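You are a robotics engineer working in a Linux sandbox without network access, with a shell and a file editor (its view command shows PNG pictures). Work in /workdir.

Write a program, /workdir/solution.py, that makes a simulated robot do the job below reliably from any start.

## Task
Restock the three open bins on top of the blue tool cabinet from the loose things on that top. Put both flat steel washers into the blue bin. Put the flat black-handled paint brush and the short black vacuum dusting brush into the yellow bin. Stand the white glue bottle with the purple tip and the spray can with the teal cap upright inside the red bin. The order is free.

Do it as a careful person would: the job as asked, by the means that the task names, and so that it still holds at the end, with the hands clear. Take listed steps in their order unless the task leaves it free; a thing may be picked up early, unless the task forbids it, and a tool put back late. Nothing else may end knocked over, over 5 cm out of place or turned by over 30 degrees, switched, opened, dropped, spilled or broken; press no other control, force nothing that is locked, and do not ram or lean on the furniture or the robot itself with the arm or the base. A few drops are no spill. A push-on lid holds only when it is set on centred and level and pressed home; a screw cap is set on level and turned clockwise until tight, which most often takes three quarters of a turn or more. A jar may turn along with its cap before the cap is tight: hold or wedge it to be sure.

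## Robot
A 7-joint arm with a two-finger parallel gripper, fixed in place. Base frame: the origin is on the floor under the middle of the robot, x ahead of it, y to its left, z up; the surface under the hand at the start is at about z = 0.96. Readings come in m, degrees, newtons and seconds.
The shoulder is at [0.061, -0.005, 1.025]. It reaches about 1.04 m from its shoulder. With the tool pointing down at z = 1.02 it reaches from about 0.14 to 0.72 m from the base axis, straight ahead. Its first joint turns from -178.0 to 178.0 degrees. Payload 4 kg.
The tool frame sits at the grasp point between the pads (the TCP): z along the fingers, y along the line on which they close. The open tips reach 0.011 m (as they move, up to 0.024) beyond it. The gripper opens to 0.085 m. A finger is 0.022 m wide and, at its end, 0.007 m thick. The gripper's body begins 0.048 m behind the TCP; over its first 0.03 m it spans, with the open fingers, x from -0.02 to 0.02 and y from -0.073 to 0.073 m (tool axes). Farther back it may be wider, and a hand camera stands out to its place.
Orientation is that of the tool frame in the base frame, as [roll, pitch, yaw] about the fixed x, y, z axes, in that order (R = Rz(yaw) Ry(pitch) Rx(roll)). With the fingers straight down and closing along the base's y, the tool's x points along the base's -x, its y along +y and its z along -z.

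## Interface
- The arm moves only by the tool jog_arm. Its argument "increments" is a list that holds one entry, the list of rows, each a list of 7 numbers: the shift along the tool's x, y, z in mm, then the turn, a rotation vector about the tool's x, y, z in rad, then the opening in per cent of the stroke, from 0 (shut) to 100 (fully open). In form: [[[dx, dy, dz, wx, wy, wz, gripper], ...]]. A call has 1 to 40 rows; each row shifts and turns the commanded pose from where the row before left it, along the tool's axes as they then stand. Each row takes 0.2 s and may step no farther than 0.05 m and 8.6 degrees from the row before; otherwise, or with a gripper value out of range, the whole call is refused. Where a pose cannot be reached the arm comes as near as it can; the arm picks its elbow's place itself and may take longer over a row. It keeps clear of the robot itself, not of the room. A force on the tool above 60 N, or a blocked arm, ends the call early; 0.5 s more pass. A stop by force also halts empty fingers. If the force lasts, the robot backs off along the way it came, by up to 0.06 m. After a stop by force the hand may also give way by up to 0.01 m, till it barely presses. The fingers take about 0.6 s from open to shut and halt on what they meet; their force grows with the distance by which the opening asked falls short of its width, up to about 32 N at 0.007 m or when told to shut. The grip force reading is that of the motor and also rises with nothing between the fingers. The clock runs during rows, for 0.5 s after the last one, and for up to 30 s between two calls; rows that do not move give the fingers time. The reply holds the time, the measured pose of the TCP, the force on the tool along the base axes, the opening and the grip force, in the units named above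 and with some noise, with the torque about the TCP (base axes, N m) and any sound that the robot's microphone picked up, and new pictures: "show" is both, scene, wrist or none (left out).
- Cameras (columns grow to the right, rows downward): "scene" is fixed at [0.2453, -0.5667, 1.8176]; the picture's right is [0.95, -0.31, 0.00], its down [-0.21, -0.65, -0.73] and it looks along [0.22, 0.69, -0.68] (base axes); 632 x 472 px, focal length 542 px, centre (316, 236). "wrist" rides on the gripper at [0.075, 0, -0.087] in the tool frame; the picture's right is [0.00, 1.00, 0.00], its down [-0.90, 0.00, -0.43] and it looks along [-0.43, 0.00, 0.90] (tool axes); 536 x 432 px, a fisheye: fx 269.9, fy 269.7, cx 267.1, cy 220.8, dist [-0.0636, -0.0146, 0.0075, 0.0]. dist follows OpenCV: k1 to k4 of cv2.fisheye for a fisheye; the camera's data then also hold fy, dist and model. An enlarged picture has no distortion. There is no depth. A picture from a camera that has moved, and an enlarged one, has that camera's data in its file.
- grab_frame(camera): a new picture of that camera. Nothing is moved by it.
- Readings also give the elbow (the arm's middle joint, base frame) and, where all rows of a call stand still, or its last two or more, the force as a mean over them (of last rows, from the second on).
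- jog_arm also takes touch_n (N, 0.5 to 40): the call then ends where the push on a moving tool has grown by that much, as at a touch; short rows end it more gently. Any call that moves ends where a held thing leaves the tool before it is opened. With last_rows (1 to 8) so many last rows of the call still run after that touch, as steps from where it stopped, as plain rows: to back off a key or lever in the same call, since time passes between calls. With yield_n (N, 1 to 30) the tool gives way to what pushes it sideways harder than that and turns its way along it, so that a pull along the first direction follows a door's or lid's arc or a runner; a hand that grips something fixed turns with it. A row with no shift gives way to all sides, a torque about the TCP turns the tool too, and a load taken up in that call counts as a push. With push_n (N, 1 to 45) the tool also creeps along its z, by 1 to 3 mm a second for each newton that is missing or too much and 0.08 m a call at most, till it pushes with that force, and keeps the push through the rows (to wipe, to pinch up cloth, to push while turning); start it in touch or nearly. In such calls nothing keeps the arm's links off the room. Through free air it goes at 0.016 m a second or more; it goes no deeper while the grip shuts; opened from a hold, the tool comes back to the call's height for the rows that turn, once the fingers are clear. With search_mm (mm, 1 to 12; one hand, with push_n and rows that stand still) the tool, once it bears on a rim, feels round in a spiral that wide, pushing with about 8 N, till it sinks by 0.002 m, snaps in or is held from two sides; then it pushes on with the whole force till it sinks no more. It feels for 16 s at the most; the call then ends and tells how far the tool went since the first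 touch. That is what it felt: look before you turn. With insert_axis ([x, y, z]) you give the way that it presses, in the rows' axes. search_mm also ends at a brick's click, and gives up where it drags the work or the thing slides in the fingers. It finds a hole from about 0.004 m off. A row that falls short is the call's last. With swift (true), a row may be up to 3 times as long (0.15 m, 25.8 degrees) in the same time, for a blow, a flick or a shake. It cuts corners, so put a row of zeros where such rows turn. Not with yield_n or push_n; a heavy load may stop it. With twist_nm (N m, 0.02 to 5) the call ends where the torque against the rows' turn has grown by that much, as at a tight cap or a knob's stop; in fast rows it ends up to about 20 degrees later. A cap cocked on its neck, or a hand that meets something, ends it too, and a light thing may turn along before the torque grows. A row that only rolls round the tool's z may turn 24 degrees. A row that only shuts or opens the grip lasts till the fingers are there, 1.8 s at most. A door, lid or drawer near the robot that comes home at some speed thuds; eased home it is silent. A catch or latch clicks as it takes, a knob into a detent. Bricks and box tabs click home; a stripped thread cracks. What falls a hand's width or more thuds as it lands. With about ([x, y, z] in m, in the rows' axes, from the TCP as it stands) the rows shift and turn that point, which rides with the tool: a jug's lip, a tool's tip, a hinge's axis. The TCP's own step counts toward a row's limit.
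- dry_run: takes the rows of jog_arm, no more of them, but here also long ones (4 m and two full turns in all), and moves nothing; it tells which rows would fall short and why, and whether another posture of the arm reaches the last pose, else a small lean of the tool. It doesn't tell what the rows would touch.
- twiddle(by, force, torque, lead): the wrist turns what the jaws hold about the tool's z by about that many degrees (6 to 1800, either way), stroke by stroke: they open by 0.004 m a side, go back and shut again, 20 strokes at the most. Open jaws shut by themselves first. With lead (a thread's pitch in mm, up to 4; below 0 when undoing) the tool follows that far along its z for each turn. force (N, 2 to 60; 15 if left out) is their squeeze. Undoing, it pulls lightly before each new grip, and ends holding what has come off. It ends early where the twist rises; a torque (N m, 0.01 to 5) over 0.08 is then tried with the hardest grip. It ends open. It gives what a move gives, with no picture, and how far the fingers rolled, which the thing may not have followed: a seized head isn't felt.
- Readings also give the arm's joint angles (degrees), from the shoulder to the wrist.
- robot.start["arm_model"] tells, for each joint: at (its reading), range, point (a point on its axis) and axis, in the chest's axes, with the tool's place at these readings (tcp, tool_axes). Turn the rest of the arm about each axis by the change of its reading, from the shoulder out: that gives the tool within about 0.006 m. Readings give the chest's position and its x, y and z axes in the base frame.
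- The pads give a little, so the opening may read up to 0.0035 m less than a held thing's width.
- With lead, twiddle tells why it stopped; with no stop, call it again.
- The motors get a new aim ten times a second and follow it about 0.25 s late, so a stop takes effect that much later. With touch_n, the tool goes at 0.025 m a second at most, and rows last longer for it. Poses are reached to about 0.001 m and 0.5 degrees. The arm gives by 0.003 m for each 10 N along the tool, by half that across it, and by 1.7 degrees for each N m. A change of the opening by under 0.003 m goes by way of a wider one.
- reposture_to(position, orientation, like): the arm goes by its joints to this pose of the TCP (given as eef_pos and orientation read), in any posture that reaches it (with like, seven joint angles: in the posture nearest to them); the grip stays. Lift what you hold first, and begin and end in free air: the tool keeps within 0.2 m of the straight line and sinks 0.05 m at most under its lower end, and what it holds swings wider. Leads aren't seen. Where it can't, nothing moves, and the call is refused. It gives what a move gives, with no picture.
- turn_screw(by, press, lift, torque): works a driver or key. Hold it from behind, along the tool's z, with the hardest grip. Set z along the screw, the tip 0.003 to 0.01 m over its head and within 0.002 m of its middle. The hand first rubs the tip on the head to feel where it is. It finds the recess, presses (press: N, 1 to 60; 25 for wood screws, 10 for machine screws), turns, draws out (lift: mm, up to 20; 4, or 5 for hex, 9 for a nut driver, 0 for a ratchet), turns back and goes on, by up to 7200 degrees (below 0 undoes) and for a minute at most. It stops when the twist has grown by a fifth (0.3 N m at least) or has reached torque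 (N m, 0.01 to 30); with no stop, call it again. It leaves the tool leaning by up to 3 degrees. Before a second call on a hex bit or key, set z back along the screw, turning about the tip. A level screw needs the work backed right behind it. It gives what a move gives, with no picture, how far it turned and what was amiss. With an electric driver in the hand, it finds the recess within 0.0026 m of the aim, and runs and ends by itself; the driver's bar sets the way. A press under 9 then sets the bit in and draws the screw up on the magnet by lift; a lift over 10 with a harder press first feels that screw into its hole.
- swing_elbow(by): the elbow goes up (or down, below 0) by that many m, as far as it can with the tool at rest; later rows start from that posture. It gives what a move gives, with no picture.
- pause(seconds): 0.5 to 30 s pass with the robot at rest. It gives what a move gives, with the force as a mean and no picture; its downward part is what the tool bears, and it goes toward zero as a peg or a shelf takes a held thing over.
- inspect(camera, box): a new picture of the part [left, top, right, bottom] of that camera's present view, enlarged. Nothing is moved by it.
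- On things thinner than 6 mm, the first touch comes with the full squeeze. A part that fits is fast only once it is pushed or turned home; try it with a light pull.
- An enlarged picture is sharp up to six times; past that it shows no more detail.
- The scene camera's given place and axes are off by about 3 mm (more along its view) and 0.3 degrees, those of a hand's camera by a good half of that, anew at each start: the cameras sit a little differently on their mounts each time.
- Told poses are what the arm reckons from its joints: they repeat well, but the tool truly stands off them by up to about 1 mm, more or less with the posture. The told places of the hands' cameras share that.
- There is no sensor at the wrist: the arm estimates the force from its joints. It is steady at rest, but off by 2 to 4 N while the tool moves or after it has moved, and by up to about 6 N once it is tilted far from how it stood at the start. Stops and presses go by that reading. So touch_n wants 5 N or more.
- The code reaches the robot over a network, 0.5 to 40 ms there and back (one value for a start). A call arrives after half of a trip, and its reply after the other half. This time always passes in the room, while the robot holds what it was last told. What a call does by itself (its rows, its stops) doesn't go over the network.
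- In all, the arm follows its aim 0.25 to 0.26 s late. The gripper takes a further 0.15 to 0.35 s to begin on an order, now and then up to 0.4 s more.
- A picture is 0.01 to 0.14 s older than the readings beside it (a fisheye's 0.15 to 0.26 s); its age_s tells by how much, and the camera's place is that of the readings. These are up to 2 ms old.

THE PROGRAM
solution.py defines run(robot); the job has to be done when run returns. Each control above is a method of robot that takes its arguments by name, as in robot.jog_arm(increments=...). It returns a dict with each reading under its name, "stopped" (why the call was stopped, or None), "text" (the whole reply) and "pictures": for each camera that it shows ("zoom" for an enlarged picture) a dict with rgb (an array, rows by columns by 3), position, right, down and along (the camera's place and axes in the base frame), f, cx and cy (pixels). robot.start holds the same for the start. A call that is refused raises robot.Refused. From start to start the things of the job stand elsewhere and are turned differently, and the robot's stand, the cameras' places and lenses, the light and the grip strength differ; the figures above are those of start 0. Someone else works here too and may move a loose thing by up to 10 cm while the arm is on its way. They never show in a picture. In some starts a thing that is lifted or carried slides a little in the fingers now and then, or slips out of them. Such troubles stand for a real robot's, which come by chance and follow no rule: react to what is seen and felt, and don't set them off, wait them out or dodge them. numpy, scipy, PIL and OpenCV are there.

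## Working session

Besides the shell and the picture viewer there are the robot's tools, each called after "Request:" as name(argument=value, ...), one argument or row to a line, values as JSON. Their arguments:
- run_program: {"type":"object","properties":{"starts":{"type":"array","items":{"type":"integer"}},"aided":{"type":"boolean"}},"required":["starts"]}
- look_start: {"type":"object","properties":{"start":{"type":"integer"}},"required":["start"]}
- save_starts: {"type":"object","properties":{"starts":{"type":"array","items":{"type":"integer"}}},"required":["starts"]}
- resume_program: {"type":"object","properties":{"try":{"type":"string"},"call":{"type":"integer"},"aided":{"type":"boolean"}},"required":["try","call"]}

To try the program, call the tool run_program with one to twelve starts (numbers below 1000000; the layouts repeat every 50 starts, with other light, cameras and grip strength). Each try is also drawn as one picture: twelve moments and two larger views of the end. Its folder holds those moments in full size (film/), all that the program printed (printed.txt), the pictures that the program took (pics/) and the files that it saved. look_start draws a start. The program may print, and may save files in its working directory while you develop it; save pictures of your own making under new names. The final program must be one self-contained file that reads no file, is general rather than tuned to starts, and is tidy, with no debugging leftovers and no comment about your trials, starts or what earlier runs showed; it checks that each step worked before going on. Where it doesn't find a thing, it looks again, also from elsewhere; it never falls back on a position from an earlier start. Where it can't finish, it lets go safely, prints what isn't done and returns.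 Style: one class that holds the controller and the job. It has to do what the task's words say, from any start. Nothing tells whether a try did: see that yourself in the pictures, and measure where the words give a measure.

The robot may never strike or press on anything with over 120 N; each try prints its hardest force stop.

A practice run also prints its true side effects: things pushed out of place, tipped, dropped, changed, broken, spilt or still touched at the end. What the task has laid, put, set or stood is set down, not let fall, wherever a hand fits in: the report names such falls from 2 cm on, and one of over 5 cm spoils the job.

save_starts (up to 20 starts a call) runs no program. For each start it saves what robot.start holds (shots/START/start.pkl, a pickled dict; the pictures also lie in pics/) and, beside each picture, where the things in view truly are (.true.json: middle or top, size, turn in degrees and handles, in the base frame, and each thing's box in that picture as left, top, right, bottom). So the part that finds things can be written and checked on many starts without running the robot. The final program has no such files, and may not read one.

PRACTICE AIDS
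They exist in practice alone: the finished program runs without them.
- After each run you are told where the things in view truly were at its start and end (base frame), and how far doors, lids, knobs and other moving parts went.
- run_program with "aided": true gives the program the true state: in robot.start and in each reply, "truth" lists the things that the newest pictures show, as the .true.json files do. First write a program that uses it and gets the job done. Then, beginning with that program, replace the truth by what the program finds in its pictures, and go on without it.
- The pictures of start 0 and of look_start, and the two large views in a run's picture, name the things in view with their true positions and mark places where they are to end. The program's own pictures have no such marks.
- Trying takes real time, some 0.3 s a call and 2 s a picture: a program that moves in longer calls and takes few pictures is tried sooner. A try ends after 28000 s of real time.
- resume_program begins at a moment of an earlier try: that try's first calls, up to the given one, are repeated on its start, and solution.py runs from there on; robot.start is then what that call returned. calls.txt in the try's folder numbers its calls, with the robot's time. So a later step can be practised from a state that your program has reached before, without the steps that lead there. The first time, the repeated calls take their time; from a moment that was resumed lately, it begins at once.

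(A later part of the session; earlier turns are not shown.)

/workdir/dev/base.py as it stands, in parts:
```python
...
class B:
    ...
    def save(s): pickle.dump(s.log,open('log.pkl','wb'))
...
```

Request:
run_program(
  starts=[2048,2049,2050,2051,2052,2053,2054,2055,2056,2057,2058,2059],
)

```text
start 2048: the program ran to its end; ended at 547 s after 361 calls; force stops 0; side effects: none; picture: runs/069_start2048/film.png
truly, at the start (base frame, m): washer middle [0.446, 0.066, 0.961], turned -101.0 degrees; parts bin middle [0.713, -0.009, 1.022], turned 94.0 degrees; washer middle [0.519, -0.202, 0.961], turned -40.0 degrees; black-handled paint brush middle [0.534, 0.081, 0.966], turned 175.0 degrees; parts bin middle [0.707, 0.2, 1.022], turned -90.0 degrees; black dusting brush attachment middle [0.508, 0.202, 0.979], turned -87.0 degrees; glue bottle middle [0.507, -0.068, 1.047], turned 105.0 degrees; contact cleaner can middle [0.452, -0.3, 1.041], turned 60.0 degrees; lid middle [0.452, -0.3, 1.113], turned 60.0 degrees
truly, at the end (base frame, m): washer middle [0.742, -0.038, 0.965], turned -88.0 degrees; parts bin middle [0.713, -0.009, 1.022], turned 94.0 degrees; washer middle [0.7, 0.004, 0.965], turned 29.0 degrees; black-handled paint brush middle [0.703, 0.198, 0.97], turned 88.0 degrees; parts bin middle [0.707, 0.2, 1.022], turned -90.0 degrees; black dusting brush attachment middle [0.75, 0.214, 0.989], turned -60.0 degrees; glue bottle middle [0.62, -0.19, 1.051], turned 167.0 degrees; contact cleaner can middle [0.715, -0.214, 1.045], turned 63.0 degrees; lid middle [0.715, -0.214, 1.117], turned 63.0 degrees; parts bin middle [0.671, -0.211, 1.022], turned 85.0 degrees; toothbrush middle [0.705, 0.158, 0.972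], turned 0.0 degrees; top tool cabinet drawer middle [0.508, -0.02, 0.841], slid to 0.0 (shut 0.0, open 0.375)
truly, parts that move: top tool cabinet drawer slides from 0 (shut) to 375 (open) mm: 0 at the start, 0 to 0 on the way, 0 at the end; second tool cabinet drawer slides from 0 (shut) to 375 (open) mm: 0 at the start, 0 to 0 on the way, 0 at the end; third tool cabinet drawer slides from 0 (shut) to 375 (open) mm: 0 at the start, 0 to 0 on the way, 0 at the end
Looking again: the washer slipped out of the fingers.
Looking again: the washer slipped out of the fingers.
Looking again: the washer slipped out of the fingers.

start 2049: the program ran to its end; ended at 395 s after 258 calls; force stops 0; side effects: none; picture: runs/069_start2049/film.png
truly, at the start (base frame, m): washer middle [0.431, 0.138, 0.961], turned 165.0 degrees; parts bin middle [0.707, 0.03, 1.022], turned -90.0 degrees; washer middle [0.434, 0.042, 0.961], turned 172.0 degrees; black-handled paint brush middle [0.581, 0.15, 0.966], turned -90.0 degrees; parts bin middle [0.707, 0.25, 1.022], turned -90.0 degrees; black dusting brush attachment middle [0.508, 0.252, 0.979], turned -87.0 degrees; glue bottle middle [0.479, -0.062, 1.047], turned -83.0 degrees; parts bin top [0.707, -0.19, 0.964], turned -90.0 degrees; contact cleaner can middle [0.453, -0.214, 1.041], turned 81.0 degrees; lid middle [0.453, -0.214, 1.113], turned 81.0 degrees
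truly, at the end (base frame, m): washer middle [0.744, 0.018, 0.965], turned 143.0 degrees; parts bin middle [0.707, 0.03, 1.022], turned -90.0 degrees; washer middle [0.676, 0.031, 0.965], turned 160.0 degrees; black-handled paint brush middle [0.696, 0.255, 0.97], turned -69.0 degrees; parts bin middle [0.707, 0.25, 1.022], turned -90.0 degrees; black dusting brush attachment middle [0.695, 0.257, 0.985], turned -92.0 degrees; glue bottle middle [0.657, -0.173, 1.051], turned -95.0 degrees; parts bin top [0.707, -0.19, 0.964], turned -90.0 degrees; contact cleaner can middle [0.751, -0.19, 1.045], turned 76.0 degrees; lid middle [0.751, -0.19, 1.117], turned 76.0 degrees; top tool cabinet drawer middle [0.508, 0.03, 0.841], slid to 0.0 (shut 0.0, open 0.375); parts bin middle [0.707, -0.19, 1.022], turned -90.0 degrees
truly, parts that move: top tool cabinet drawer slides from 0 (shut) to 375 (open) mm: 0 at the start, 0 to 0 on the way, 0 at the end; second tool cabinet drawer slides from 0 (shut) to 375 (open) mm: 0 at the start, 0 to 0 on the way, 0 at the end; third tool cabinet drawer slides from 0 (shut) to 375 (open) mm: 0 at the start, 0 to 0 on the way, 0 at the end
Looking again: the grip on the washer failed.

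start 2050: the program ran to its end; ended at 386 s after 225 calls; force stops 0; side effects: none; picture: runs/069_start2050/film.png
truly, at the start (base frame, m): washer middle [0.362, -0.086, 0.961], turned -111.0 degrees; parts bin middle [0.657, 0.03, 1.022], turned -90.0 degrees; washer middle [0.409, 0.181, 0.961], turned -120.0 degrees; black-handled paint brush middle [0.531, 0.15, 0.966], turned -90.0 degrees; parts bin middle [0.657, 0.25, 1.022], turned -90.0 degrees; black dusting brush attachment middle [0.458, 0.252, 0.979], turned -87.0 degrees; glue bottle middle [0.452, 0.069, 1.047], turned -167.0 degrees; parts bin top [0.602, -0.152, 0.964], turned -96.0 degrees; contact cleaner can middle [0.419, -0.082, 1.041], turned 170.0 degrees; lid middle [0.419, -0.082, 1.113], turned 170.0 degrees; parts bin middle [0.602, -0.152, 1.022], turned -96.0 degrees
truly, at the end (base frame, m): washer middle [0.686, 0.058, 0.965], turned -37.0 degrees; parts bin middle [0.657, 0.03, 1.022], turned -90.0 degrees; washer middle [0.619, 0.037, 0.965], turned -71.0 degrees; black-handled paint brush middle [0.661, 0.249, 0.97], turned -90.0 degrees; parts bin middle [0.657, 0.25, 1.022], turned -90.0 degrees; black dusting brush attachment middle [0.62, 0.269, 0.993], turned -53.0 degrees; glue bottle middle [0.551, -0.131, 1.051], turned -163.0 degrees; contact cleaner can middle [0.649, -0.157, 1.045], turned 142.0 degrees; lid middle [0.649, -0.157, 1.117], turned 142.0 degrees; parts bin middle [0.602, -0.152, 1.022], turned -96.0 degrees; top tool cabinet drawer middle [0.458, 0.03, 0.841], slid to 0.0 (shut 0.0, open 0.375)
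truly, parts that move: top tool cabinet drawer slides from 0 (shut) to 375 (open) mm: 0 at the start, 0 to 0 on the way, 0 at the end

start 2051: the program ran to its end; ended at 381 s after 228 calls; force stops 0; side effects: none; picture: runs/069_start2051/film.png
truly, at the start (base frame, m): washer middle [0.566, 0.051, 0.961], turned 118.0 degrees; parts bin middle [0.757, 0.03, 1.022], turned -90.0 degrees; washer middle [0.485, 0.165, 0.961], turned -14.0 degrees; black-handled paint brush middle [0.631, 0.15, 0.966], turned -90.0 degrees; parts bin middle [0.757, 0.25, 1.022], turned -90.0 degrees; black dusting brush attachment middle [0.558, 0.252, 0.979], turned -87.0 degrees; glue bottle middle [0.478, -0.154, 1.047], turned -37.0 degrees; parts bin top [0.757, -0.19, 0.964], turned -90.0 degrees; contact cleaner can middle [0.543, -0.252, 1.041], turned -59.0 degrees; lid middle [0.543, -0.252, 1.113], turned -59.0 degrees
truly, at the end (base frame, m): washer middle [0.786, 0.012, 0.965], turned 137.0 degrees; parts bin middle [0.757, 0.03, 1.022], turned -90.0 degrees; washer middle [0.72, 0.017, 0.965], turned -62.0 degrees; black-handled paint brush middle [0.749, 0.266, 0.97], turned -74.0 degrees; parts bin middle [0.758, 0.248, 1.022], turned -90.0 degrees; black dusting brush attachment middle [0.764, 0.252, 0.994], turned -48.0 degrees; glue bottle middle [0.707, -0.178, 1.051], turned -88.0 degrees; contact cleaner can middle [0.804, -0.191, 1.045], turned -68.0 degrees; lid middle [0.804, -0.191, 1.117], turned -68.0 degrees; top tool cabinet drawer middle [0.558, 0.03, 0.841], slid to 0.0 (shut 0.0, open 0.375); parts bin middle [0.757, -0.19, 1.022], turned -90.0 degrees
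truly, parts that move: top tool cabinet drawer slides from 0 (shut) to 375 (open) mm: 0 at the start, 0 to 0 on the way, 0 at the end; second tool cabinet drawer slides from 0 (shut) to 375 (open) mm: 0 at the start, 0 to 0 on the way, 0 at the end; third tool cabinet drawer slides from 0 (shut) to 375 (open) mm: 0 at the start, 0 to 0 on the way, 0 at the end

start 2052: the program ran to its end; ended at 406 s after 248 calls; force stops 0; side effects: none; picture: runs/069_start2052/film.png
truly, at the start (base frame, m): washer middle [0.392, 0.013, 0.961], turned -95.0 degrees; parts bin middle [0.657, 0.08, 1.022], turned -90.0 degrees; washer middle [0.476, 0.031, 0.961], turned 61.0 degrees; black-handled paint brush middle [0.531, 0.2, 0.966], turned -90.0 degrees; parts bin middle [0.657, 0.3, 1.022], turned -90.0 degrees; black dusting brush attachment middle [0.458, 0.302, 0.979], turned -87.0 degrees; glue bottle middle [0.408, -0.113, 1.047], turned -65.0 degrees; parts bin top [0.657, -0.14, 0.964], turned -90.0 degrees; contact cleaner can middle [0.466, -0.204, 1.041], turned 171.0 degrees; lid middle [0.466, -0.204, 1.113], turned 171.0 degrees; parts bin middle [0.657, -0.14, 1.022], turned -90.0 degrees
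truly, at the end (base frame, m): washer middle [0.683, 0.092, 0.965], turned 161.0 degrees; parts bin middle [0.657, 0.08, 1.022], turned -90.0 degrees; washer middle [0.617, 0.069, 0.965], turned -20.0 degrees; black-handled paint brush middle [0.645, 0.298, 0.97], turned -90.0 degrees; parts bin middle [0.657, 0.298, 1.022], turned -90.0 degrees; black dusting brush attachment middle [0.636, 0.318, 0.992], turned -57.0 degrees; glue bottle middle [0.604, -0.126, 1.051], turned -79.0 degrees; contact cleaner can middle [0.7, -0.136, 1.045], turned 123.0 degrees; lid middle [0.7, -0.136, 1.117], turned 123.0 degrees; toothbrush middle [0.655, 0.256, 0.972], turned 1.0 degrees; top tool cabinet drawer middle [0.458, 0.08, 0.841], slid to 0.0 (shut 0.0, open 0.375); parts bin middle [0.657, -0.14, 1.022], turned -90.0 degrees
truly, parts that move: top tool cabinet drawer slides from 0 (shut) to 375 (open) mm: 0 at the start, 0 to 0 on the way, 0 at the end; second tool cabinet drawer slides from 0 (shut) to 375 (open) mm: 0 at the start, 0 to 0 on the way, 0 at the end; third tool cabinet drawer slides from 0 (shut) to 375 (open) mm: 0 at the start, 0 to 0 on the way, 0 at the end
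Looking again: the glue bottle slipped out of the fingers.

start 2053: the program ran to its end; ended at 378 s after 221 calls; force stops 0; side effects: paint brush was dropped, not set down; black-handled paint brush was let fall 6 cm into its place; picture: runs/069_start2053/film.png
truly, at the start (base frame, m): washer middle [0.571, -0.008, 0.961], turned -129.0 degrees; parts bin middle [0.757, 0.08, 1.022], turned -90.0 degrees; washer middle [0.469, 0.083, 0.961], turned 88.0 degrees; black-handled paint brush middle [0.631, 0.2, 0.966], turned -90.0 degrees; parts bin middle [0.757, 0.3, 1.022], turned -90.0 degrees; black dusting brush attachment middle [0.558, 0.302, 0.979], turned -87.0 degrees; glue bottle middle [0.503, -0.012, 1.047], turned 140.0 degrees; parts bin top [0.706, -0.174, 0.964], turned 91.0 degrees; contact cleaner can middle [0.52, -0.146, 1.041], turned -5.0 degrees
truly, at the end (base frame, m): washer middle [0.784, 0.097, 0.965], turned -150.0 degrees; parts bin middle [0.757, 0.08, 1.022], turned -90.0 degrees; washer middle [0.736, 0.062, 0.965], turned 45.0 degrees; black-handled paint brush middle [0.777, 0.328, 0.97], turned -57.0 degrees; parts bin middle [0.76, 0.317, 1.022], turned -77.0 degrees; black dusting brush attachment middle [0.743, 0.345, 0.987], turned -80.0 degrees; glue bottle middle [0.654, -0.158, 1.051], turned 109.0 degrees; parts bin top [0.706, -0.174, 0.964], turned 91.0 degrees; contact cleaner can middle [0.743, -0.176, 1.045], turned -30.0 degrees; lid middle [0.743, -0.176, 1.117], turned -30.0 degrees; parts bin middle [0.706, -0.174, 1.022], turned 91.0 degrees; top tool cabinet drawer middle [0.558, 0.08, 0.841], slid to 0.0 (shut 0.0, open 0.375)
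truly, parts that move: top tool cabinet drawer slides from 0 (shut) to 375 (open) mm: 0 at the start, 0 to 0 on the way, 0 at the end; second tool cabinet drawer slides from 0 (shut) to 375 (open) mm: 0 at the start, 0 to 0 on the way, 0 at the end; third tool cabinet drawer slides from 0 (shut) to 375 (open) mm: 0 at the start, 0 to 0 on the way, 0 at the end

start 2054: the program ran to its end; ended at 584 s after 373 calls; force stops 0; side effects: none; picture: runs/069_start2054/film.png
truly, at the start (base frame, m): washer middle [0.631, -0.08, 0.961], turned 148.0 degrees; parts bin middle [0.707, 0.03, 1.022], turned -90.0 degrees; washer middle [0.407, -0.076, 0.961], turned -69.0 degrees; black-handled paint brush middle [0.581, 0.15, 0.966], turned -90.0 degrees; parts bin middle [0.707, 0.25, 1.022], turned -90.0 degrees; black dusting brush attachment middle [0.508, 0.252, 0.979], turned -87.0 degrees; glue bottle middle [0.513, -0.102, 1.047], turned 66.0 degrees; parts bin top [0.715, -0.217, 0.964], turned 94.0 degrees; contact cleaner can middle [0.442, -0.217, 1.041], turned 21.0 degrees; lid middle [0.442, -0.217, 1.113], turned 21.0 degrees
truly, at the end (base frame, m): washer middle [0.733, 0.066, 0.965], turned -120.0 degrees; parts bin middle [0.707, 0.03, 1.022], turned -90.0 degrees; washer middle [0.665, 0.038, 0.965], turned 118.0 degrees; black-handled paint brush middle [0.709, 0.253, 0.97], turned -89.0 degrees; parts bin middle [0.707, 0.25, 1.022], turned -90.0 degrees; black dusting brush attachment middle [0.697, 0.27, 0.996], turned -49.0 degrees; glue bottle middle [0.663, -0.204, 1.051], turned 36.0 degrees; parts bin top [0.715, -0.217, 0.964], turned 94.0 degrees; contact cleaner can middle [0.77, -0.214, 1.045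], turned -26.0 degrees; top tool cabinet drawer middle [0.508, 0.03, 0.841], slid to 0.0 (shut 0.0, open 0.375); lid middle [0.77, -0.214, 1.117], turned -26.0 degrees
truly, parts that move: top tool cabinet drawer slides from 0 (shut) to 375 (open) mm: 0 at the start, 0 to 0 on the way, 0 at the end; second tool cabinet drawer slides from 0 (shut) to 375 (open) mm: 0 at the start, 0 to 0 on the way, 0 at the end; third tool cabinet drawer slides from 0 (shut) to 375 (open) mm: 0 at the start, 0 to 0 on the way, 0 at the end
Looking again: the spray can slid in the fingers.
Looking again: the washer slipped out of the fingers.
Looking again: the washer slipped out of the fingers.

start 2055: the program ran to its end; ended at 345 s after 203 calls; force stops 0; side effects: none; picture: runs/069_start2055/film.png
truly, at the start (base frame, m): washer middle [0.439, 0.191, 0.961], turned -174.0 degrees; parts bin middle [0.707, 0.03, 1.022], turned -90.0 degrees; washer middle [0.519, -0.03, 0.961], turned -153.0 degrees; black-handled paint brush middle [0.581, 0.15, 0.966], turned -90.0 degrees; parts bin middle [0.707, 0.25, 1.022], turned -90.0 degrees; black dusting brush attachment middle [0.508, 0.252, 0.979], turned -87.0 degrees; glue bottle middle [0.441, 0.127, 1.047], turned -54.0 degrees; parts bin top [0.645, -0.181, 0.964], turned 79.0 degrees; contact cleaner can middle [0.439, -0.249, 1.041], turned 84.0 degrees; lid middle [0.439, -0.249, 1.113], turned 84.0 degrees; parts bin middle [0.645, -0.181, 1.022], turned 79.0 degrees
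truly, at the end (base frame, m): washer middle [0.659, 0.028, 0.965], turned 159.0 degrees; parts bin middle [0.707, 0.03, 1.022], turned -90.0 degrees; washer middle [0.738, -0.003, 0.965], turned 86.0 degrees; black-handled paint brush middle [0.693, 0.242, 0.97], turned -96.0 degrees; parts bin middle [0.707, 0.25, 1.022], turned -90.0 degrees; black dusting brush attachment middle [0.731, 0.279, 0.983], turned -68.0 degrees; glue bottle middle [0.598, -0.158, 1.051], turned -54.0 degrees; contact cleaner can middle [0.692, -0.189, 1.045], turned 80.0 degrees; lid middle [0.692, -0.189, 1.117], turned 80.0 degrees; parts bin middle [0.645, -0.181, 1.022], turned 79.0 degrees; toothbrush middle [0.705, 0.208, 0.972], turned 0.0 degrees; top tool cabinet drawer middle [0.508, 0.03, 0.841], slid to 0.0 (shut 0.0, open 0.375)
truly, parts that move: top tool cabinet drawer slides from 0 (shut) to 375 (open) mm: 0 at the start, 0 to 0 on the way, 0 at the end; second tool cabinet drawer slides from 0 (shut) to 375 (open) mm: 0 at the start, 0 to 0 on the way, 0 at the end; third tool cabinet drawer slides from 0 (shut) to 375 (open) mm: 0 at the start, 0 to 0 on the way, 0 at the end

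start 2056: the program ran to its end; ended at 359 s after 211 calls; force stops 0; side effects: none; picture: runs/069_start2056/film.png
truly, at the start (base frame, m): washer middle [0.459, 0.054, 0.961], turned 141.0 degrees; parts bin middle [0.707, -0.02, 1.022], turned -90.0 degrees; washer middle [0.419, -0.039, 0.961], turned -95.0 degrees; black-handled paint brush middle [0.581, 0.1, 0.966], turned -90.0 degrees; parts bin middle [0.707, 0.2, 1.022], turned -90.0 degrees; black dusting brush attachment middle [0.508, 0.202, 0.979], turned -87.0 degrees; glue bottle middle [0.538, -0.103, 1.047], turned -45.0 degrees; contact cleaner can middle [0.433, -0.288, 1.041], turned 146.0 degrees
truly, at the end (base frame, m): washer middle [0.653, -0.024, 0.965], turned 87.0 degrees; parts bin middle [0.707, -0.02, 1.022], turned -90.0 degrees; washer middle [0.74, -0.012, 0.965], turned -58.0 degrees; black-handled paint brush middle [0.705, 0.201, 0.97], turned -90.0 degrees; parts bin middle [0.707, 0.202, 1.022], turned -90.0 degrees; black dusting brush attachment middle [0.719, 0.221, 0.994], turned -48.0 degrees; glue bottle middle [0.663, -0.189, 1.051], turned -7.0 degrees; contact cleaner can middle [0.765, -0.196, 1.045], turned 161.0 degrees; lid middle [0.765, -0.196, 1.117], turned 161.0 degrees; parts bin middle [0.716, -0.2, 1.022], turned -89.0 degrees; top tool cabinet drawer middle [0.508, -0.02, 0.841], slid to 0.0 (shut 0.0, open 0.375)
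truly, parts that move: top tool cabinet drawer slides from 0 (shut) to 375 (open) mm: 0 at the start, 0 to 0 on the way, 0 at the end

start 2057: the program ran to its end; ended at 380 s after 229 calls; force stops 0; side effects: none; picture: runs/069_start2057/film.png
truly, at the start (base frame, m): washer middle [0.456, -0.007, 0.961], turned 87.0 degrees; parts bin middle [0.707, 0.03, 1.022], turned -90.0 degrees; washer middle [0.445, 0.074, 0.961], turned -116.0 degrees; black-handled paint brush middle [0.487, 0.139, 0.966], turned 90.0 degrees; parts bin middle [0.707, 0.25, 1.022], turned -90.0 degrees; black dusting brush attachment middle [0.508, 0.252, 0.979], turned -87.0 degrees; glue bottle middle [0.432, -0.076, 1.047], turned -164.0 degrees; parts bin top [0.65, -0.155, 0.964], turned 95.0 degrees; contact cleaner can middle [0.455, -0.194, 1.041], turned -163.0 degrees; lid middle [0.455, -0.194, 1.113], turned -163.0 degrees
truly, at the end (base frame, m): washer middle [0.738, -0.012, 0.965], turned 99.0 degrees; parts bin middle [0.707, 0.03, 1.022], turned -90.0 degrees; washer middle [0.661, 0.025, 0.965], turned -121.0 degrees; black-handled paint brush middle [0.701, 0.251, 0.97], turned 90.0 degrees; parts bin middle [0.707, 0.25, 1.022], turned -90.0 degrees; black dusting brush attachment middle [0.696, 0.268, 0.994], turned -58.0 degrees; glue bottle middle [0.598, -0.145, 1.051], turned -127.0 degrees; parts bin top [0.65, -0.155, 0.964], turned 95.0 degrees; contact cleaner can middle [0.698, -0.151, 1.045], turned -150.0 degrees; lid middle [0.698, -0.151, 1.117], turned -150.0 degrees; parts bin middle [0.65, -0.155, 1.022], turned 95.0 degrees; top tool cabinet drawer middle [0.508, 0.03, 0.841], slid to 0.0 (shut 0.0,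 open 0.375)
truly, parts that move: top tool cabinet drawer slides from 0 (shut) to 375 (open) mm: 0 at the start, 0 to 0 on the way, 0 at the end; second tool cabinet drawer slides from 0 (shut) to 375 (open) mm: 0 at the start, 0 to 0 on the way, 0 at the end; third tool cabinet drawer slides from 0 (shut) to 375 (open) mm: 0 at the start, 0 to 0 on the way, 0 at the end

start 2058: the program ran to its end; ended at 557 s after 383 calls; force stops 0; side effects: none; picture: runs/069_start2058/film.png
truly, at the start (base frame, m): washer middle [0.459, 0.259, 0.961], turned -134.0 degrees; parts bin middle [0.757, 0.03, 1.022], turned -90.0 degrees; black-handled paint brush middle [0.546, 0.082, 0.966], turned -145.0 degrees; parts bin middle [0.757, 0.25, 1.022], turned -90.0 degrees; black dusting brush attachment middle [0.558, 0.252, 0.979], turned -87.0 degrees; glue bottle middle [0.555, -0.123, 1.047], turned -86.0 degrees; parts bin top [0.757, -0.19, 0.964], turned -90.0 degrees; contact cleaner can middle [0.511, -0.208, 1.041], turned -91.0 degrees; lid middle [0.511, -0.208, 1.113], turned -91.0 degrees
truly, at the end (base frame, m): washer middle [0.753, 0.036, 0.965], turned -126.0 degrees; parts bin middle [0.761, 0.028, 1.022], turned -90.0 degrees; washer middle [0.81, 0.045, 0.965], turned 80.0 degrees; black-handled paint brush middle [0.746, 0.256, 0.97], turned -69.0 degrees; parts bin middle [0.757, 0.25, 1.022], turned -90.0 degrees; black dusting brush attachment middle [0.729, 0.268, 0.994], turned -50.0 degrees; glue bottle middle [0.705, -0.174, 1.051], turned -92.0 degrees; contact cleaner can middle [0.802, -0.189, 1.045], turned -96.0 degrees; lid middle [0.802, -0.189, 1.117], turned -96.0 degrees; toothbrush middle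 [0.755, 0.208, 0.972], turned 0.0 degrees; top tool cabinet drawer middle [0.558, 0.03, 0.841], slid to 0.0 (shut 0.0, open 0.375); parts bin middle [0.757, -0.19, 1.022], turned -90.0 degrees
truly, parts that move: top tool cabinet drawer slides from 0 (shut) to 375 (open) mm: 0 at the start, 0 to 0 on the way, 0 at the end; second tool cabinet drawer slides from 0 (shut) to 375 (open) mm: 0 at the start, 0 to 0 on the way, 0 at the end; third tool cabinet drawer slides from 0 (shut) to 375 (open) mm: 0 at the start, 0 to 0 on the way, 0 at the end
Looking again: the washer slipped out of the fingers.
Looking again: the washer slipped out of the fingers.
Looking again: the washer slipped out of the fingers.

start 2059: the program ran to its end; ended at 406 s after 259 calls; force stops 0; side effects: none; picture: runs/069_start2059/film.png
truly, at the start (base frame, m): washer middle [0.406, 0.038, 0.961], turned -50.0 degrees; parts bin middle [0.657, 0.03, 1.022], turned -90.0 degrees; washer middle [0.371, -0.024, 0.961], turned 80.0 degrees; black-handled paint brush middle [0.456, 0.038, 0.966], turned -173.0 degrees; parts bin middle [0.657, 0.25, 1.022], turned -90.0 degrees; black dusting brush attachment middle [0.458, 0.252, 0.979], turned -87.0 degrees; glue bottle middle [0.457, -0.136, 1.047], turned -180.0 degrees; parts bin top [0.657, -0.19, 0.964], turned -90.0 degrees; contact cleaner can middle [0.382, -0.224, 1.041], turned -93.0 degrees; lid middle [0.382, -0.224, 1.113], turned -93.0 degrees; toothbrush middle [0.655, 0.208, 0.972], turned 0.0 degrees
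truly, at the end (base frame, m): washer middle [0.611, 0.043, 0.965], turned 76.0 degrees; parts bin middle [0.658, 0.03, 1.022], turned -90.0 degrees; washer middle [0.683, 0.028, 0.965], turned 114.0 degrees; black-handled paint brush middle [0.654, 0.257, 0.97], turned -68.0 degrees; parts bin middle [0.657, 0.25, 1.022], turned -90.0 degrees; black dusting brush attachment middle [0.629, 0.263, 0.987], turned -65.0 degrees; glue bottle middle [0.607, -0.176, 1.051], turned 127.0 degrees; parts bin top [0.657, -0.19, 0.964], turned -90.0 degrees; contact cleaner can middle [0.704, -0.19, 1.045], turned -121.0 degrees; lid middle [0.704, -0.19, 1.117], turned -121.0 degrees; top tool cabinet drawer middle [0.458, 0.03, 0.841], slid to 0.0 (shut 0.0, open 0.375); parts bin middle [0.657, -0.19, 1.022], turned -90.0 degrees
truly, parts that move: top tool cabinet drawer slides from 0 (shut) to 375 (open) mm: 0 at the start, 0 to 0 on the way, 0 at the end; second tool cabinet drawer slides from 0 (shut) to 375 (open) mm: 0 at the start, 0 to 0 on the way, 0 at the end; third tool cabinet drawer slides from 0 (shut) to 375 (open) mm: 0 at the start, 0 to 0 on the way, 0 at the end
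Looking again: the washer slipped out of the fingers.
Looking again: the arm did not get where it was sent.
```

View /workdir/runs/069_start2053/film.png

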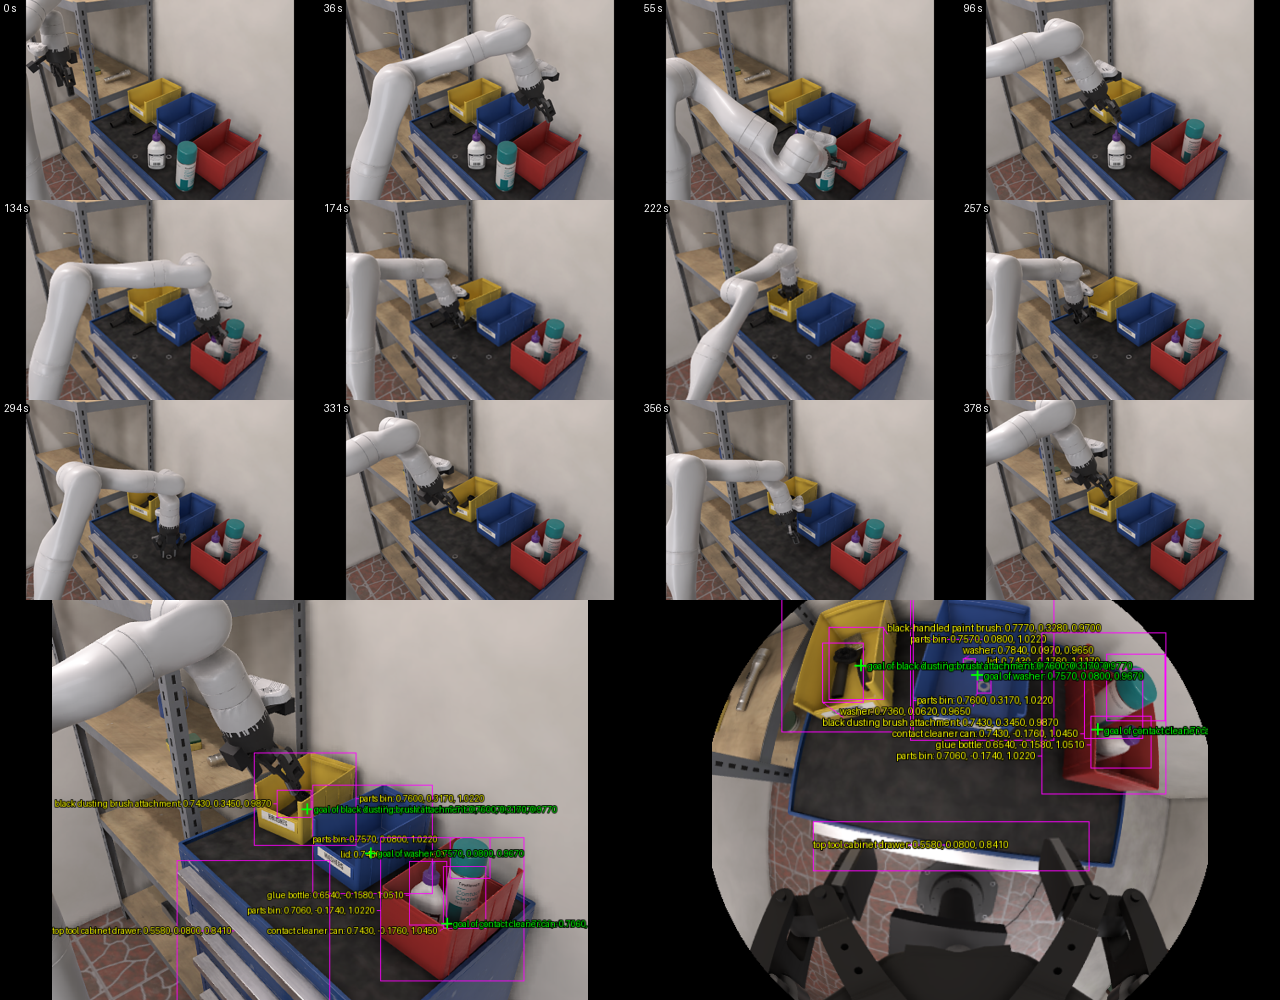

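```bash
cd /workdir && awk '{printf "%s %s %s | ", $1,$2,$4} END{print ""}' runs/069_start2053/calls.txt; ls runs/069_start2053/pics | grep png | tr '\n' ' '; ls dev; cat dev/build.sh; cat dev/final.sh; ls src
```

```text
1 7.5 jog_arm | 2 7.5 grab_frame | 3 7.5 grab_frame | 4 9.7 jog_arm | 5 9.7 grab_frame | 6 9.8 inspect | 7 11.4 jog_arm | 8 11.4 grab_frame | 9 11.4 inspect | 10 13.0 jog_arm | 11 13.0 grab_frame | 12 13.1 inspect | 13 14.7 jog_arm | 14 14.7 grab_frame | 15 14.7 inspect | 16 16.3 jog_arm | 17 16.3 grab_frame | 18 16.3 inspect | 19 16.4 grab_frame | 20 36.3 jog_arm | 21 36.3 grab_frame | 22 36.4 grab_frame | 23 36.4 inspect | 24 38.8 jog_arm | 25 38.9 grab_frame | 26 38.9 grab_frame | 27 38.9 inspect | 28 41.4 jog_arm | 29 41.4 grab_frame | 30 41.4 grab_frame | 31 41.5 inspect | 32 45.1 jog_arm | 33 45.1 grab_frame | 34 45.1 grab_frame | 35 51.2 jog_arm | 36 51.3 grab_frame | 37 51.3 grab_frame | 38 54.9 jog_arm | 39 54.9 grab_frame | 40 55.0 grab_frame | 41 56.8 jog_arm | 42 58.3 jog_arm | 43 67.5 jog_arm | 44 67.5 grab_frame | 45 69.7 jog_arm | 46 69.7 grab_frame | 47 69.8 grab_frame | 48 69.8 grab_frame | 49 74.0 jog_arm | 50 75.7 jog_arm | 51 80.5 jog_arm | 52 81.6 jog_arm | 53 83.1 jog_arm | 54 84.7 jog_arm | 55 88.2 jog_arm | 56 90.1 jog_arm | 57 91.5 jog_arm | 58 93.3 reposture_to | 59 93.3 grab_frame | 60 93.3 grab_frame | 61 93.4 inspect | 62 95.8 jog_arm | 63 95.9 grab_frame | 64 95.9 grab_frame | 65 101.1 jog_arm | 66 103.0 jog_arm | 67 103.1 grab_frame | 68 103.1 grab_frame | 69 106.7 jog_arm | 70 106.7 grab_frame | 71 106.8 grab_frame | 72 108.5 jog_arm | 73 110.5 jog_arm | 74 121.7 jog_arm | 75 123.6 jog_arm | 76 123.7 grab_frame | 77 123.7 grab_frame | 78 127.4 jog_arm | 79 129.1 jog_arm | 80 133.7 jog_arm | 81 134.8 jog_arm | 82 136.2 jog_arm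 | 83 137.8 jog_arm | 84 141.3 jog_arm | 85 142.7 jog_arm | 86 144.4 jog_arm | 87 144.4 grab_frame | 88 144.4 grab_frame | 89 144.5 inspect | 90 147.5 jog_arm | 91 147.5 grab_frame | 92 147.5 grab_frame | 93 147.7 inspect | 94 152.5 jog_arm | 95 154.4 jog_arm | 96 154.4 grab_frame | 97 154.5 grab_frame | 98 158.3 jog_arm | 99 158.3 grab_frame | 100 158.3 grab_frame | 101 161.1 jog_arm | 102 162.2 jog_arm | 103 164.2 jog_arm | 104 173.8 jog_arm | 105 174.9 jog_arm | 106 174.9 grab_frame | 107 174.9 grab_frame | 108 179.1 jog_arm | 109 184.0 jog_arm | 110 186.7 jog_arm | 111 195.0 jog_arm | 112 195.9 jog_arm | 113 195.9 grab_frame | 114 195.9 grab_frame | 115 197.2 jog_arm | 116 198.7 jog_arm | 117 200.0 jog_arm | 118 208.8 jog_arm | 119 209.7 jog_arm | 120 209.7 grab_frame | 121 209.7 grab_frame | 122 211.3 jog_arm | 123 216.6 jog_arm | 124 218.7 jog_arm | 125 219.8 jog_arm | 126 221.5 jog_arm | 127 223.2 jog_arm | 128 226.5 jog_arm | 129 228.3 jog_arm | 130 230.6 jog_arm | 131 230.6 grab_frame | 132 230.7 grab_frame | 133 230.7 inspect | 134 233.4 jog_arm | 135 233.4 grab_frame | 136 233.4 grab_frame | 137 233.6 inspect | 138 237.9 jog_arm | 139 239.8 jog_arm | 140 239.8 grab_frame | 141 239.9 grab_frame | 142 243.8 jog_arm | 143 243.8 grab_frame | 144 243.8 grab_frame | 145 245.6 jog_arm | 146 247.1 jog_arm | 147 255.7 jog_arm | 148 256.8 jog_arm | 149 256.8 grab_frame | 150 256.9 grab_frame | 151 260.7 jog_arm | 152 263.0 jog_arm | 153 268.2 jog_arm | 154 269.4 jog_arm | 155 271.0 jog_arm | 156 272.5 jog_arm | 157 276.2 jog_arm | 158 277.8 jog_arm | 159 279.5 jog_arm | 160 279.5 grab_frame | 161 279.6 grab_frame | 162 279.6 inspect | 163 283.0 jog_arm | 164 283.0 grab_frame | 165 283.0 grab_frame | 166 283.2 inspect | 167 287.2 jog_arm | 168 290.1 jog_arm | 169 290.1 grab_frame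 | 170 290.2 grab_frame | 171 293.5 jog_arm | 172 293.5 grab_frame | 173 293.6 grab_frame | 174 296.0 jog_arm | 175 297.1 jog_arm | 176 298.4 jog_arm | 177 300.4 jog_arm | 178 306.9 jog_arm | 179 308.4 jog_arm | 180 308.4 grab_frame | 181 308.4 grab_frame | 182 311.8 jog_arm | 183 313.7 jog_arm | 184 318.6 jog_arm | 185 320.1 jog_arm | 186 323.8 jog_arm | 187 326.0 jog_arm | 188 328.1 jog_arm | 189 328.1 grab_frame | 190 328.1 grab_frame | 191 328.2 inspect | 192 330.7 jog_arm | 193 330.7 grab_frame | 194 330.8 grab_frame | 195 330.9 inspect | 196 334.8 jog_arm | 197 336.8 jog_arm | 198 336.8 grab_frame | 199 336.8 grab_frame | 200 340.2 jog_arm | 201 340.2 grab_frame | 202 340.2 grab_frame | 203 342.6 jog_arm | 204 343.8 jog_arm | 205 346.2 jog_arm | 206 347.3 jog_arm | 207 353.6 jog_arm | 208 355.9 jog_arm | 209 355.9 grab_frame | 210 356.0 grab_frame | 211 358.7 jog_arm | 212 360.6 jog_arm | 213 365.7 jog_arm | 214 367.2 jog_arm | 215 371.1 jog_arm | 216 373.9 jog_arm | 217 375.8 jog_arm | 218 375.8 grab_frame | 219 375.8 grab_frame | 220 375.9 inspect | 221 378.2 jog_arm | 
000_scene.png 000_wrist.png 003_wrist.png 004_scene.png 006_wrist.png 007_zoom.png 009_wrist.png 010_zoom.png 013_wrist.png 014_zoom.png 016_wrist.png 017_zoom.png 019_wrist.png 020_zoom.png 021_scene.png 024_wrist.png 025_scene.png 026_zoom.png 028_wrist.png 029_scene.png 030_zoom.png 032_wrist.png 033_scene.png 034_zoom.png 036_wrist.png 037_scene.png 040_wrist.png 041_scene.png 043_wrist.png 044_scene.png 049_wrist.png 051_wrist.png 052_wrist.png 053_scene.png 068_wrist.png 069_scene.png 070_zoom.png 072_wrist.png 073_scene.png 077_wrist.png 078_scene.png 080_wrist.png 081_scene.png 087_wrist.png 088_scene.png 100_wrist.png 101_scene.png 102_zoom.png 104_wrist.png 105_scene.png 106_zoom.png 109_wrist.png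 110_scene.png 112_wrist.png 113_scene.png 120_wrist.png 121_scene.png 128_wrist.png 129_scene.png 136_wrist.png 137_scene.png 148_wrist.png 149_scene.png 150_zoom.png 152_wrist.png 153_scene.png 154_zoom.png 157_wrist.png 158_scene.png 160_wrist.png 161_scene.png 167_wrist.png 168_scene.png 179_wrist.png 180_scene.png 181_zoom.png 183_wrist.png 184_scene.png 185_zoom.png 188_wrist.png 189_scene.png 191_wrist.png 192_scene.png 199_wrist.png 200_scene.png 209_wrist.png 210_scene.png 211_zoom.png 213_wrist.png 214_scene.png 215_zoom.png 218_wrist.png 219_scene.png 221_wrist.png 222_scene.png 229_wrist.png 230_scene.png 239_wrist.png 240_scene.png 241_zoom.png avg.py
base.py
binviews.pkl
build.sh
carries.pkl
carry.npy
cast.py
core.py
cur.py
draw.py
ed.py
el.py
ends054.png
ends065.png
ev.py
exp.py
extreme.py
feat.py
final.sh
final_v1.py
final_v2.py
final_v3.py
final_v4.py
final_v5.py
lastzoom.py
lay.pkl
lean.py
lean3.pkl
lib.py
ls.py
ls2.py
m.py
m_scene_0.png
m_scene_18.png
m_scene_27.png
m_scene_36.png
m_scene_45.png
m_scene_9.png
m_wrist_0.png
m_wrist_18.png
m_wrist_27.png
m_wrist_36.png
m_wrist_45.png
m_wrist_9.png
mkbin.py
mklay.py
mksag.py
mont.py
nudge.py
o2.py
o3.py
ortho.py
ov.py
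probe.py
probe2.py
replay.py
sag.pkl
sb.py
showc.py
src_v3
src_v4
src_v5
t1.py
t2.py
tail_can.py
tail_carry.py
tail_drag.py
tail_fall.py
tail_gap.py
tail_inbin.py
tail_lean.py
tail_log.py
tail_prop.py
tail_resume.py
tail_shove.py
tail_truth.py
tail_wash.py
tbin.py
tbr.py
tbr2.py
tbr3.py
tcarry.py
tcarry2.py
tcarry3.py
tf.py
tgap.py
tinbin.py
tlean.py
tlean2.py
tlean3.py
tplan.py
tr.py
traise.py
tround.py
tround2.py
tsag.py
twb.py
v.png
wa.py
wb.py
wg.py
wims.pkl
wstat.py
zs.py
#!/bin/bash
# usage: build.sh [tail names...]
cd /workdir
cat src/[a-y]_*.py > solution.py
for t in "$@"; do cat dev/tail_$t.py >> solution.py; done
python3 -c "import ast;ast.parse(open('/workdir/solution.py').read())"
#!/bin/bash
cd /workdir
cat src/[a-y]_*.py | python3 -c "
import sys,re
s=sys.stdin.read()
s=s.replace('    def note(self, *words):\n        pass\n\n','')
s=re.sub(r'^ *self\.note\(.*\n','',s,flags=re.M)
open('solution.py','w').write(s)
import ast; ast.parse(s); assert 'note(' not in s
"
a_head.py
b_see.py
c_look.py
d_plan.py
e_move.py
f_job.py
```

```bash
cd /workdir && python3 -c "
from PIL import Image
import glob
d='runs/069_start2053/pics/'
names=['106_zoom','112_wrist','120_wrist','128_wrist','136_wrist','150_zoom','121_scene','129_scene','137_scene']
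W,H=536,432
im=Image.new('RGB',(3*W,3*H))
for i,n in enumerate(names):
    im.paste(Image.open(d+n+'.png').convert('RGB').resize((W,H)),((i%3)*W,(i//3)*H))
im.save('dev/v.png')
"
```

```text
(no output)
```

View /workdir/dev/v.png

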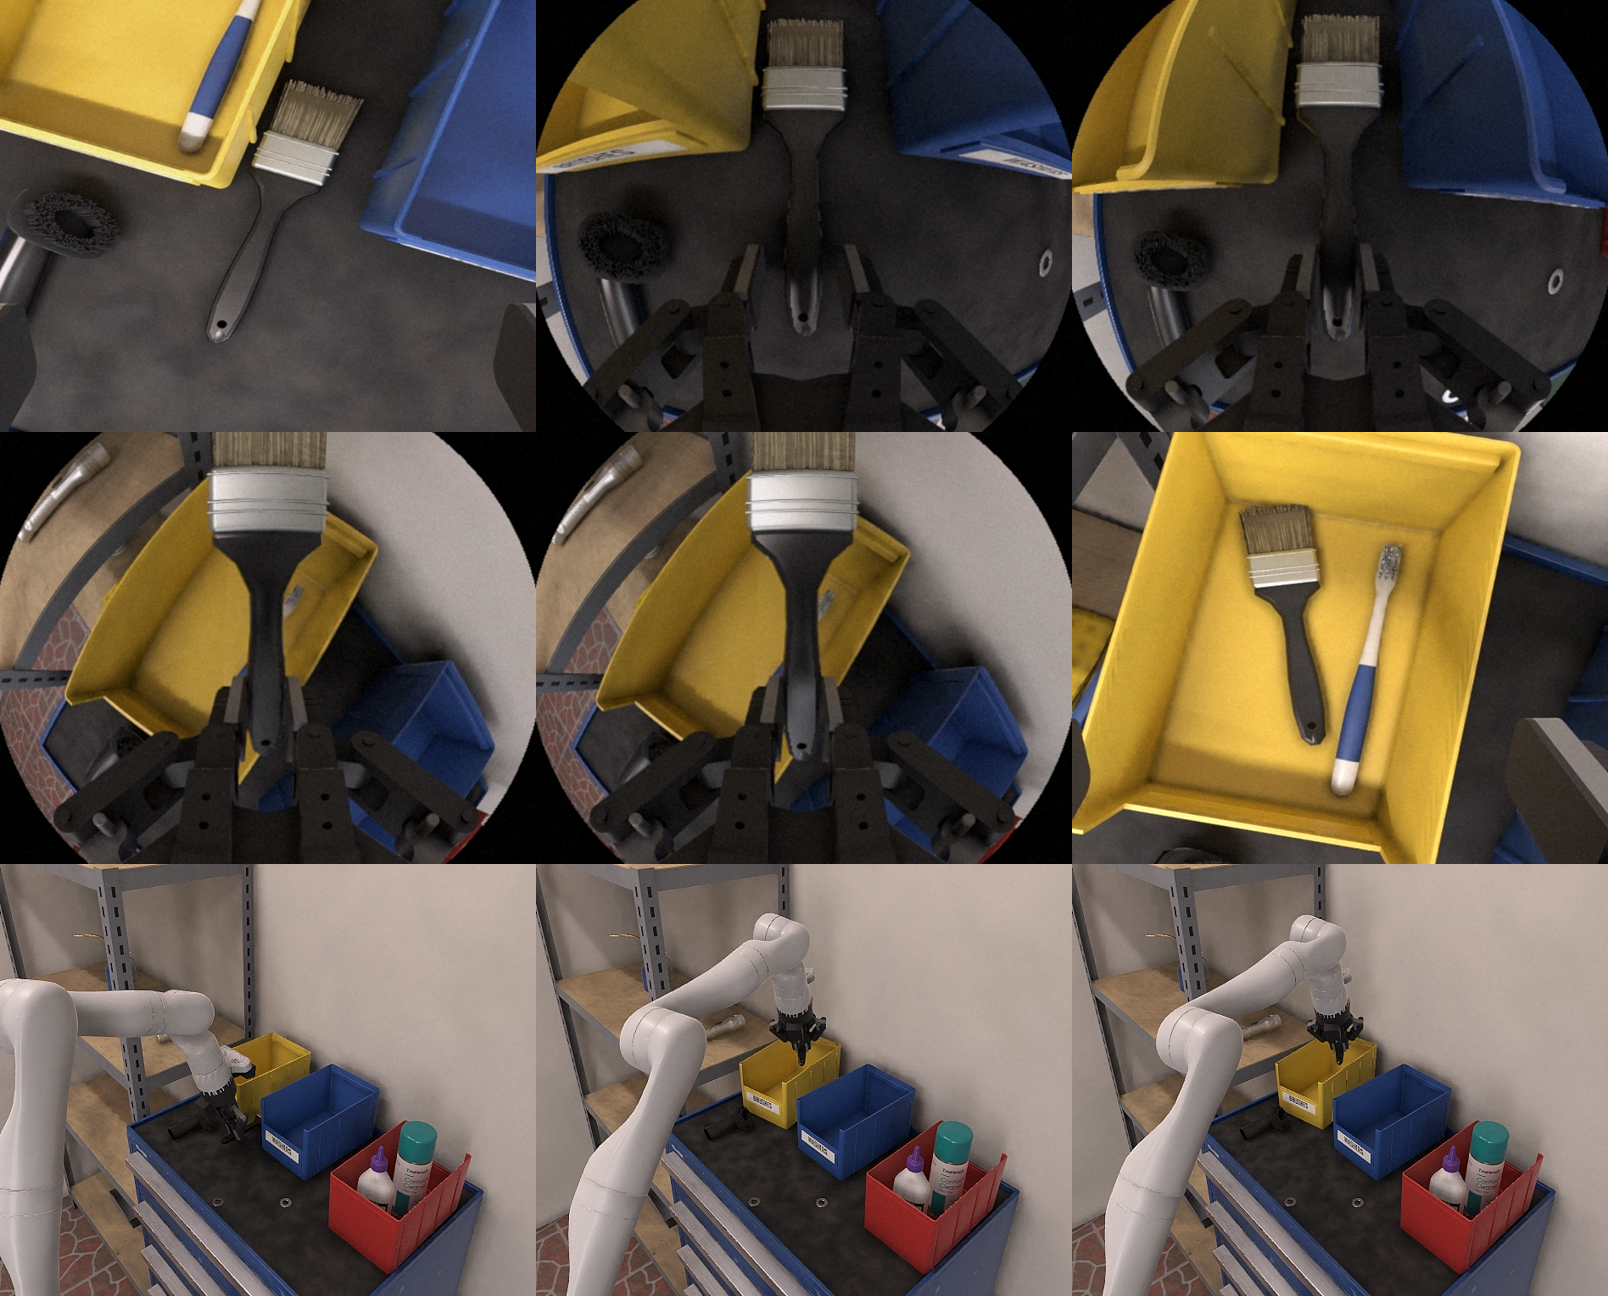

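```bash
cd /workdir && cat dev/tail_log.py; cat dev/replay.py; cat dev/tail_resume.py; diff <(cat src/[a-y]_*.py) dev/final_v5.py
```

```text
import pickle as _pickle, time as _time, traceback as _tb
NAMES={'black dusting brush attachment':'dusting brush','black-handled paint brush':'paint brush','contact cleaner can':'spray can','glue bottle':'glue bottle','parts bin':'bin','washer':'washer','toothbrush':'toothbrush'}
def truth_bodies(things):
    out=[]
    for t in things:
        k=NAMES.get(t['name'])
        if not k: continue
        c=t.get('centre',t.get('top')); yaw=np.radians(t['yaw'])
        if k=='dusting brush': b=body(k,ground(c[0],c[1],yaw+np.radians(87))@shift(0,0.0145),lying(0.018,-1.9))
        elif k=='toothbrush': b=body(k,ground(c[0],c[1],yaw,0.004),solids=[(0,0,0.0085,0.095,0.0075,0.0085,0)])
        else: b=body(k,ground(c[0],c[1],yaw+np.pi/2))
        if not any(o.kind==k and np.linalg.norm(o.base[:2,3]-b.base[:2,3])<0.005 for o in out): out.append(b)
    return out
class Spy:
    def __init__(s,robot):
        s._r=robot; s.start=robot.start; s.Refused=robot.Refused; s.f=open('notes.txt','w'); s.log=[]; s.truth=[]; s.n=0
    def __getattr__(s,name):
        def call(**kw):
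            r=getattr(s._r,name)(**kw); s.n+=1
            s.log.append((name,kw,r))
            if r.get('truth'): s.truth=r['truth']
            if 'eef_pos' in r:
                o={k:v for k,v in kw.items() if k!='increments'}
                print(f"#{s.n}",name,len(kw['increments'][0]) if 'increments' in kw else '',o or '','t',r['clock'],r['eef_pos'],r['orientation'],'F',r['force'],'w',r['gripper_width'],r['finger_force'],'q',[round(v) for v in r['joint angles']],r['stopped'] or '',[l for l in r['text'].split('\n') if 'heard' in l or 'short' in l] or '',file=s.f,flush=True)
            else: print(f"#{s.n}",name,kw,file=s.f,flush=True)
            return r
        return call
class Logged(Restocker):
    def note(s,*w):
        print('   ',f'[{_time.process_time():.0f}]',*[round(float(x),3) if isinstance(x,(float,np.floating)) else x.round(3).tolist() if isinstance(x,np.ndarray) else x for x in w],file=s.robot.f,flush=True)
def run(robot):
    spy=Spy(robot)
    try: Dev(spy).run()
    except Exception: _tb.print_exc(); _tb.print_exc(file=spy.f)
    finally:
        spy.f.flush(); _pickle.dump((dict(robot.start),[(n,k,dict(r)) for n,k,r in spy.log]),open('log.pkl','wb'))
Dev=Logged
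import os; os.environ['OMP_NUM_THREADS']=os.environ['OPENBLAS_NUM_THREADS']='1'
from lib import *
LAY=pickle.load(open('/workdir/dev/lay.pkl','rb'))
def replay(d):
    """yields (call no, R, view, truth bodies, raw truth) with R holding true bins and tall things"""
    st,L=pickle.load(open(d+'/log.pkl','rb')); s=int(d.split('start')[-1])%50
    R=Restocker(types.SimpleNamespace(start=st)); cab,bins,things=LAY[s]
    R.cabinet=body('cabinet',cab.base); R.bins={c:body('bin',b.base) for c,b in bins.items()}; tall={t.kind:body(t.kind,t.base) for t in things if t.kind in TALL}
    for i,(n,k,r) in enumerate(L,1):
        if 'eef_pos' in r: R.reading=r
        if n in('grab_frame','inspect'):
            T=truth_bodies(r['truth']); tall.update({t.kind:t for t in T if t.kind in TALL}); R.things=list(tall.values())
            v=R.view(list(r['pictures'].values())[0],k['camera']); v['zoom']=n=='inspect'
            yield i,R,v,T,r['truth']
def runs(pats): return sorted(sum((glob.glob('/workdir/runs/'+p) for p in pats),[]))
def onmat(raw,word): return [t for t in raw if word in t['name'] and t['centre'][2]<{'paint':0.9675,'dusting':0.981,'washer':0.9625}[word]]


_run=run
def run(robot):
    st=dict(robot.start); st.setdefault('arm_model',{'point': [[0.06, 0.0, -0.1284], [0.0608, -0.0053, 0.0], [0.085, -0.0081, 0.2091], [0.1051, 0.001, 0.4184], [0.2665, 0.0937, 0.5125], [0.35, 0.1381, 0.5603], [0.3498, 0.1381, 0.3928]], 'tcp': [0.3497, 0.1381, 0.2508]})
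    st['pictures']={c:robot.grab_frame(camera=c)['pictures'][c] for c in ('scene','wrist')}
    class R:
        start=st; Refused=robot.Refused
        def __getattr__(s,n): return getattr(robot,n)
    _run(R())
class Dev(Logged):
    def work(s,f):
        s.survey()
        for t in [t for t in s.things if t.kind in TALL]:
            print(t.kind,(t.base@t.rest@shift(z=MIDDLE))[:3,3].round(3),'tilt',np.degrees(tilt_of(t)).round(),'head',np.degrees(heading_of(t.base)).round(),round(t.misfit,2))
            if not s.is_in_place(t) and f[t.kind]<3: f[t.kind]+=1; s.stow(t)
594d593
<         self.note("bin", colour, [round(float(f.misfit), 2) for f in fits])
603d601
<         self.note("tall", kind, best.misfit)
607d604
<                 self.note("tilted", kind, tilt_of(other), other.misfit)
666d662
<         self.note("flat", kind, colour, [round(float(f.score), 2) for f in self.distinct(found)[:3]])
687d682
<                 self.note("contents", colour, x, y, length, width)
736,738d730
<     def note(self, *words):
<         pass
< 
800d791
<                 self.note("ADD", thing.kind, thing.base[:3, 3], np.degrees(heading_of(thing.base)))
810d800
<         self.note("BIN", colour, base[:2, 3], np.degrees(heading_of(base)))
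857d846
<         self.note("refit", colour, seen.misfit)
866d854
<         self.note("ends", colour, *gaps)
890d877
<             self.note("round", thing.kind, before, after, seen.misfit, aside(seen.base, thing.base))
892d878
<                 self.note("MOVED", thing.kind)
1036d1021
<         self.note("plan", thing.kind, best.round(3).tolist(), round(cost, 2))
1103d1087
<         self.note("drag", thing.kind, best, cost)
1169d1152
<         self.note("way", best.round(3).tolist(), trouble(best).round(2), cost(best[None])[0].round(2))
1306d1288
<             self.note("DOUBT", thing.kind)
1320d1301
<         self.note("raise", thing.kind, by_middle, choice, cost)
1374d1354
<         self.note("sag", seen, sags[np.abs(np.ptp(project(view, cap)[0], axis=1) - seen).argmin()])
1404d1383
<             self.note("placing", choice, _, np.cumprod(roomy[1:]).sum())
1465d1443
<         self.note("straighten", colour, best, lowest)
1502d1479
<                 self.note("TROUBLE", trouble)
```

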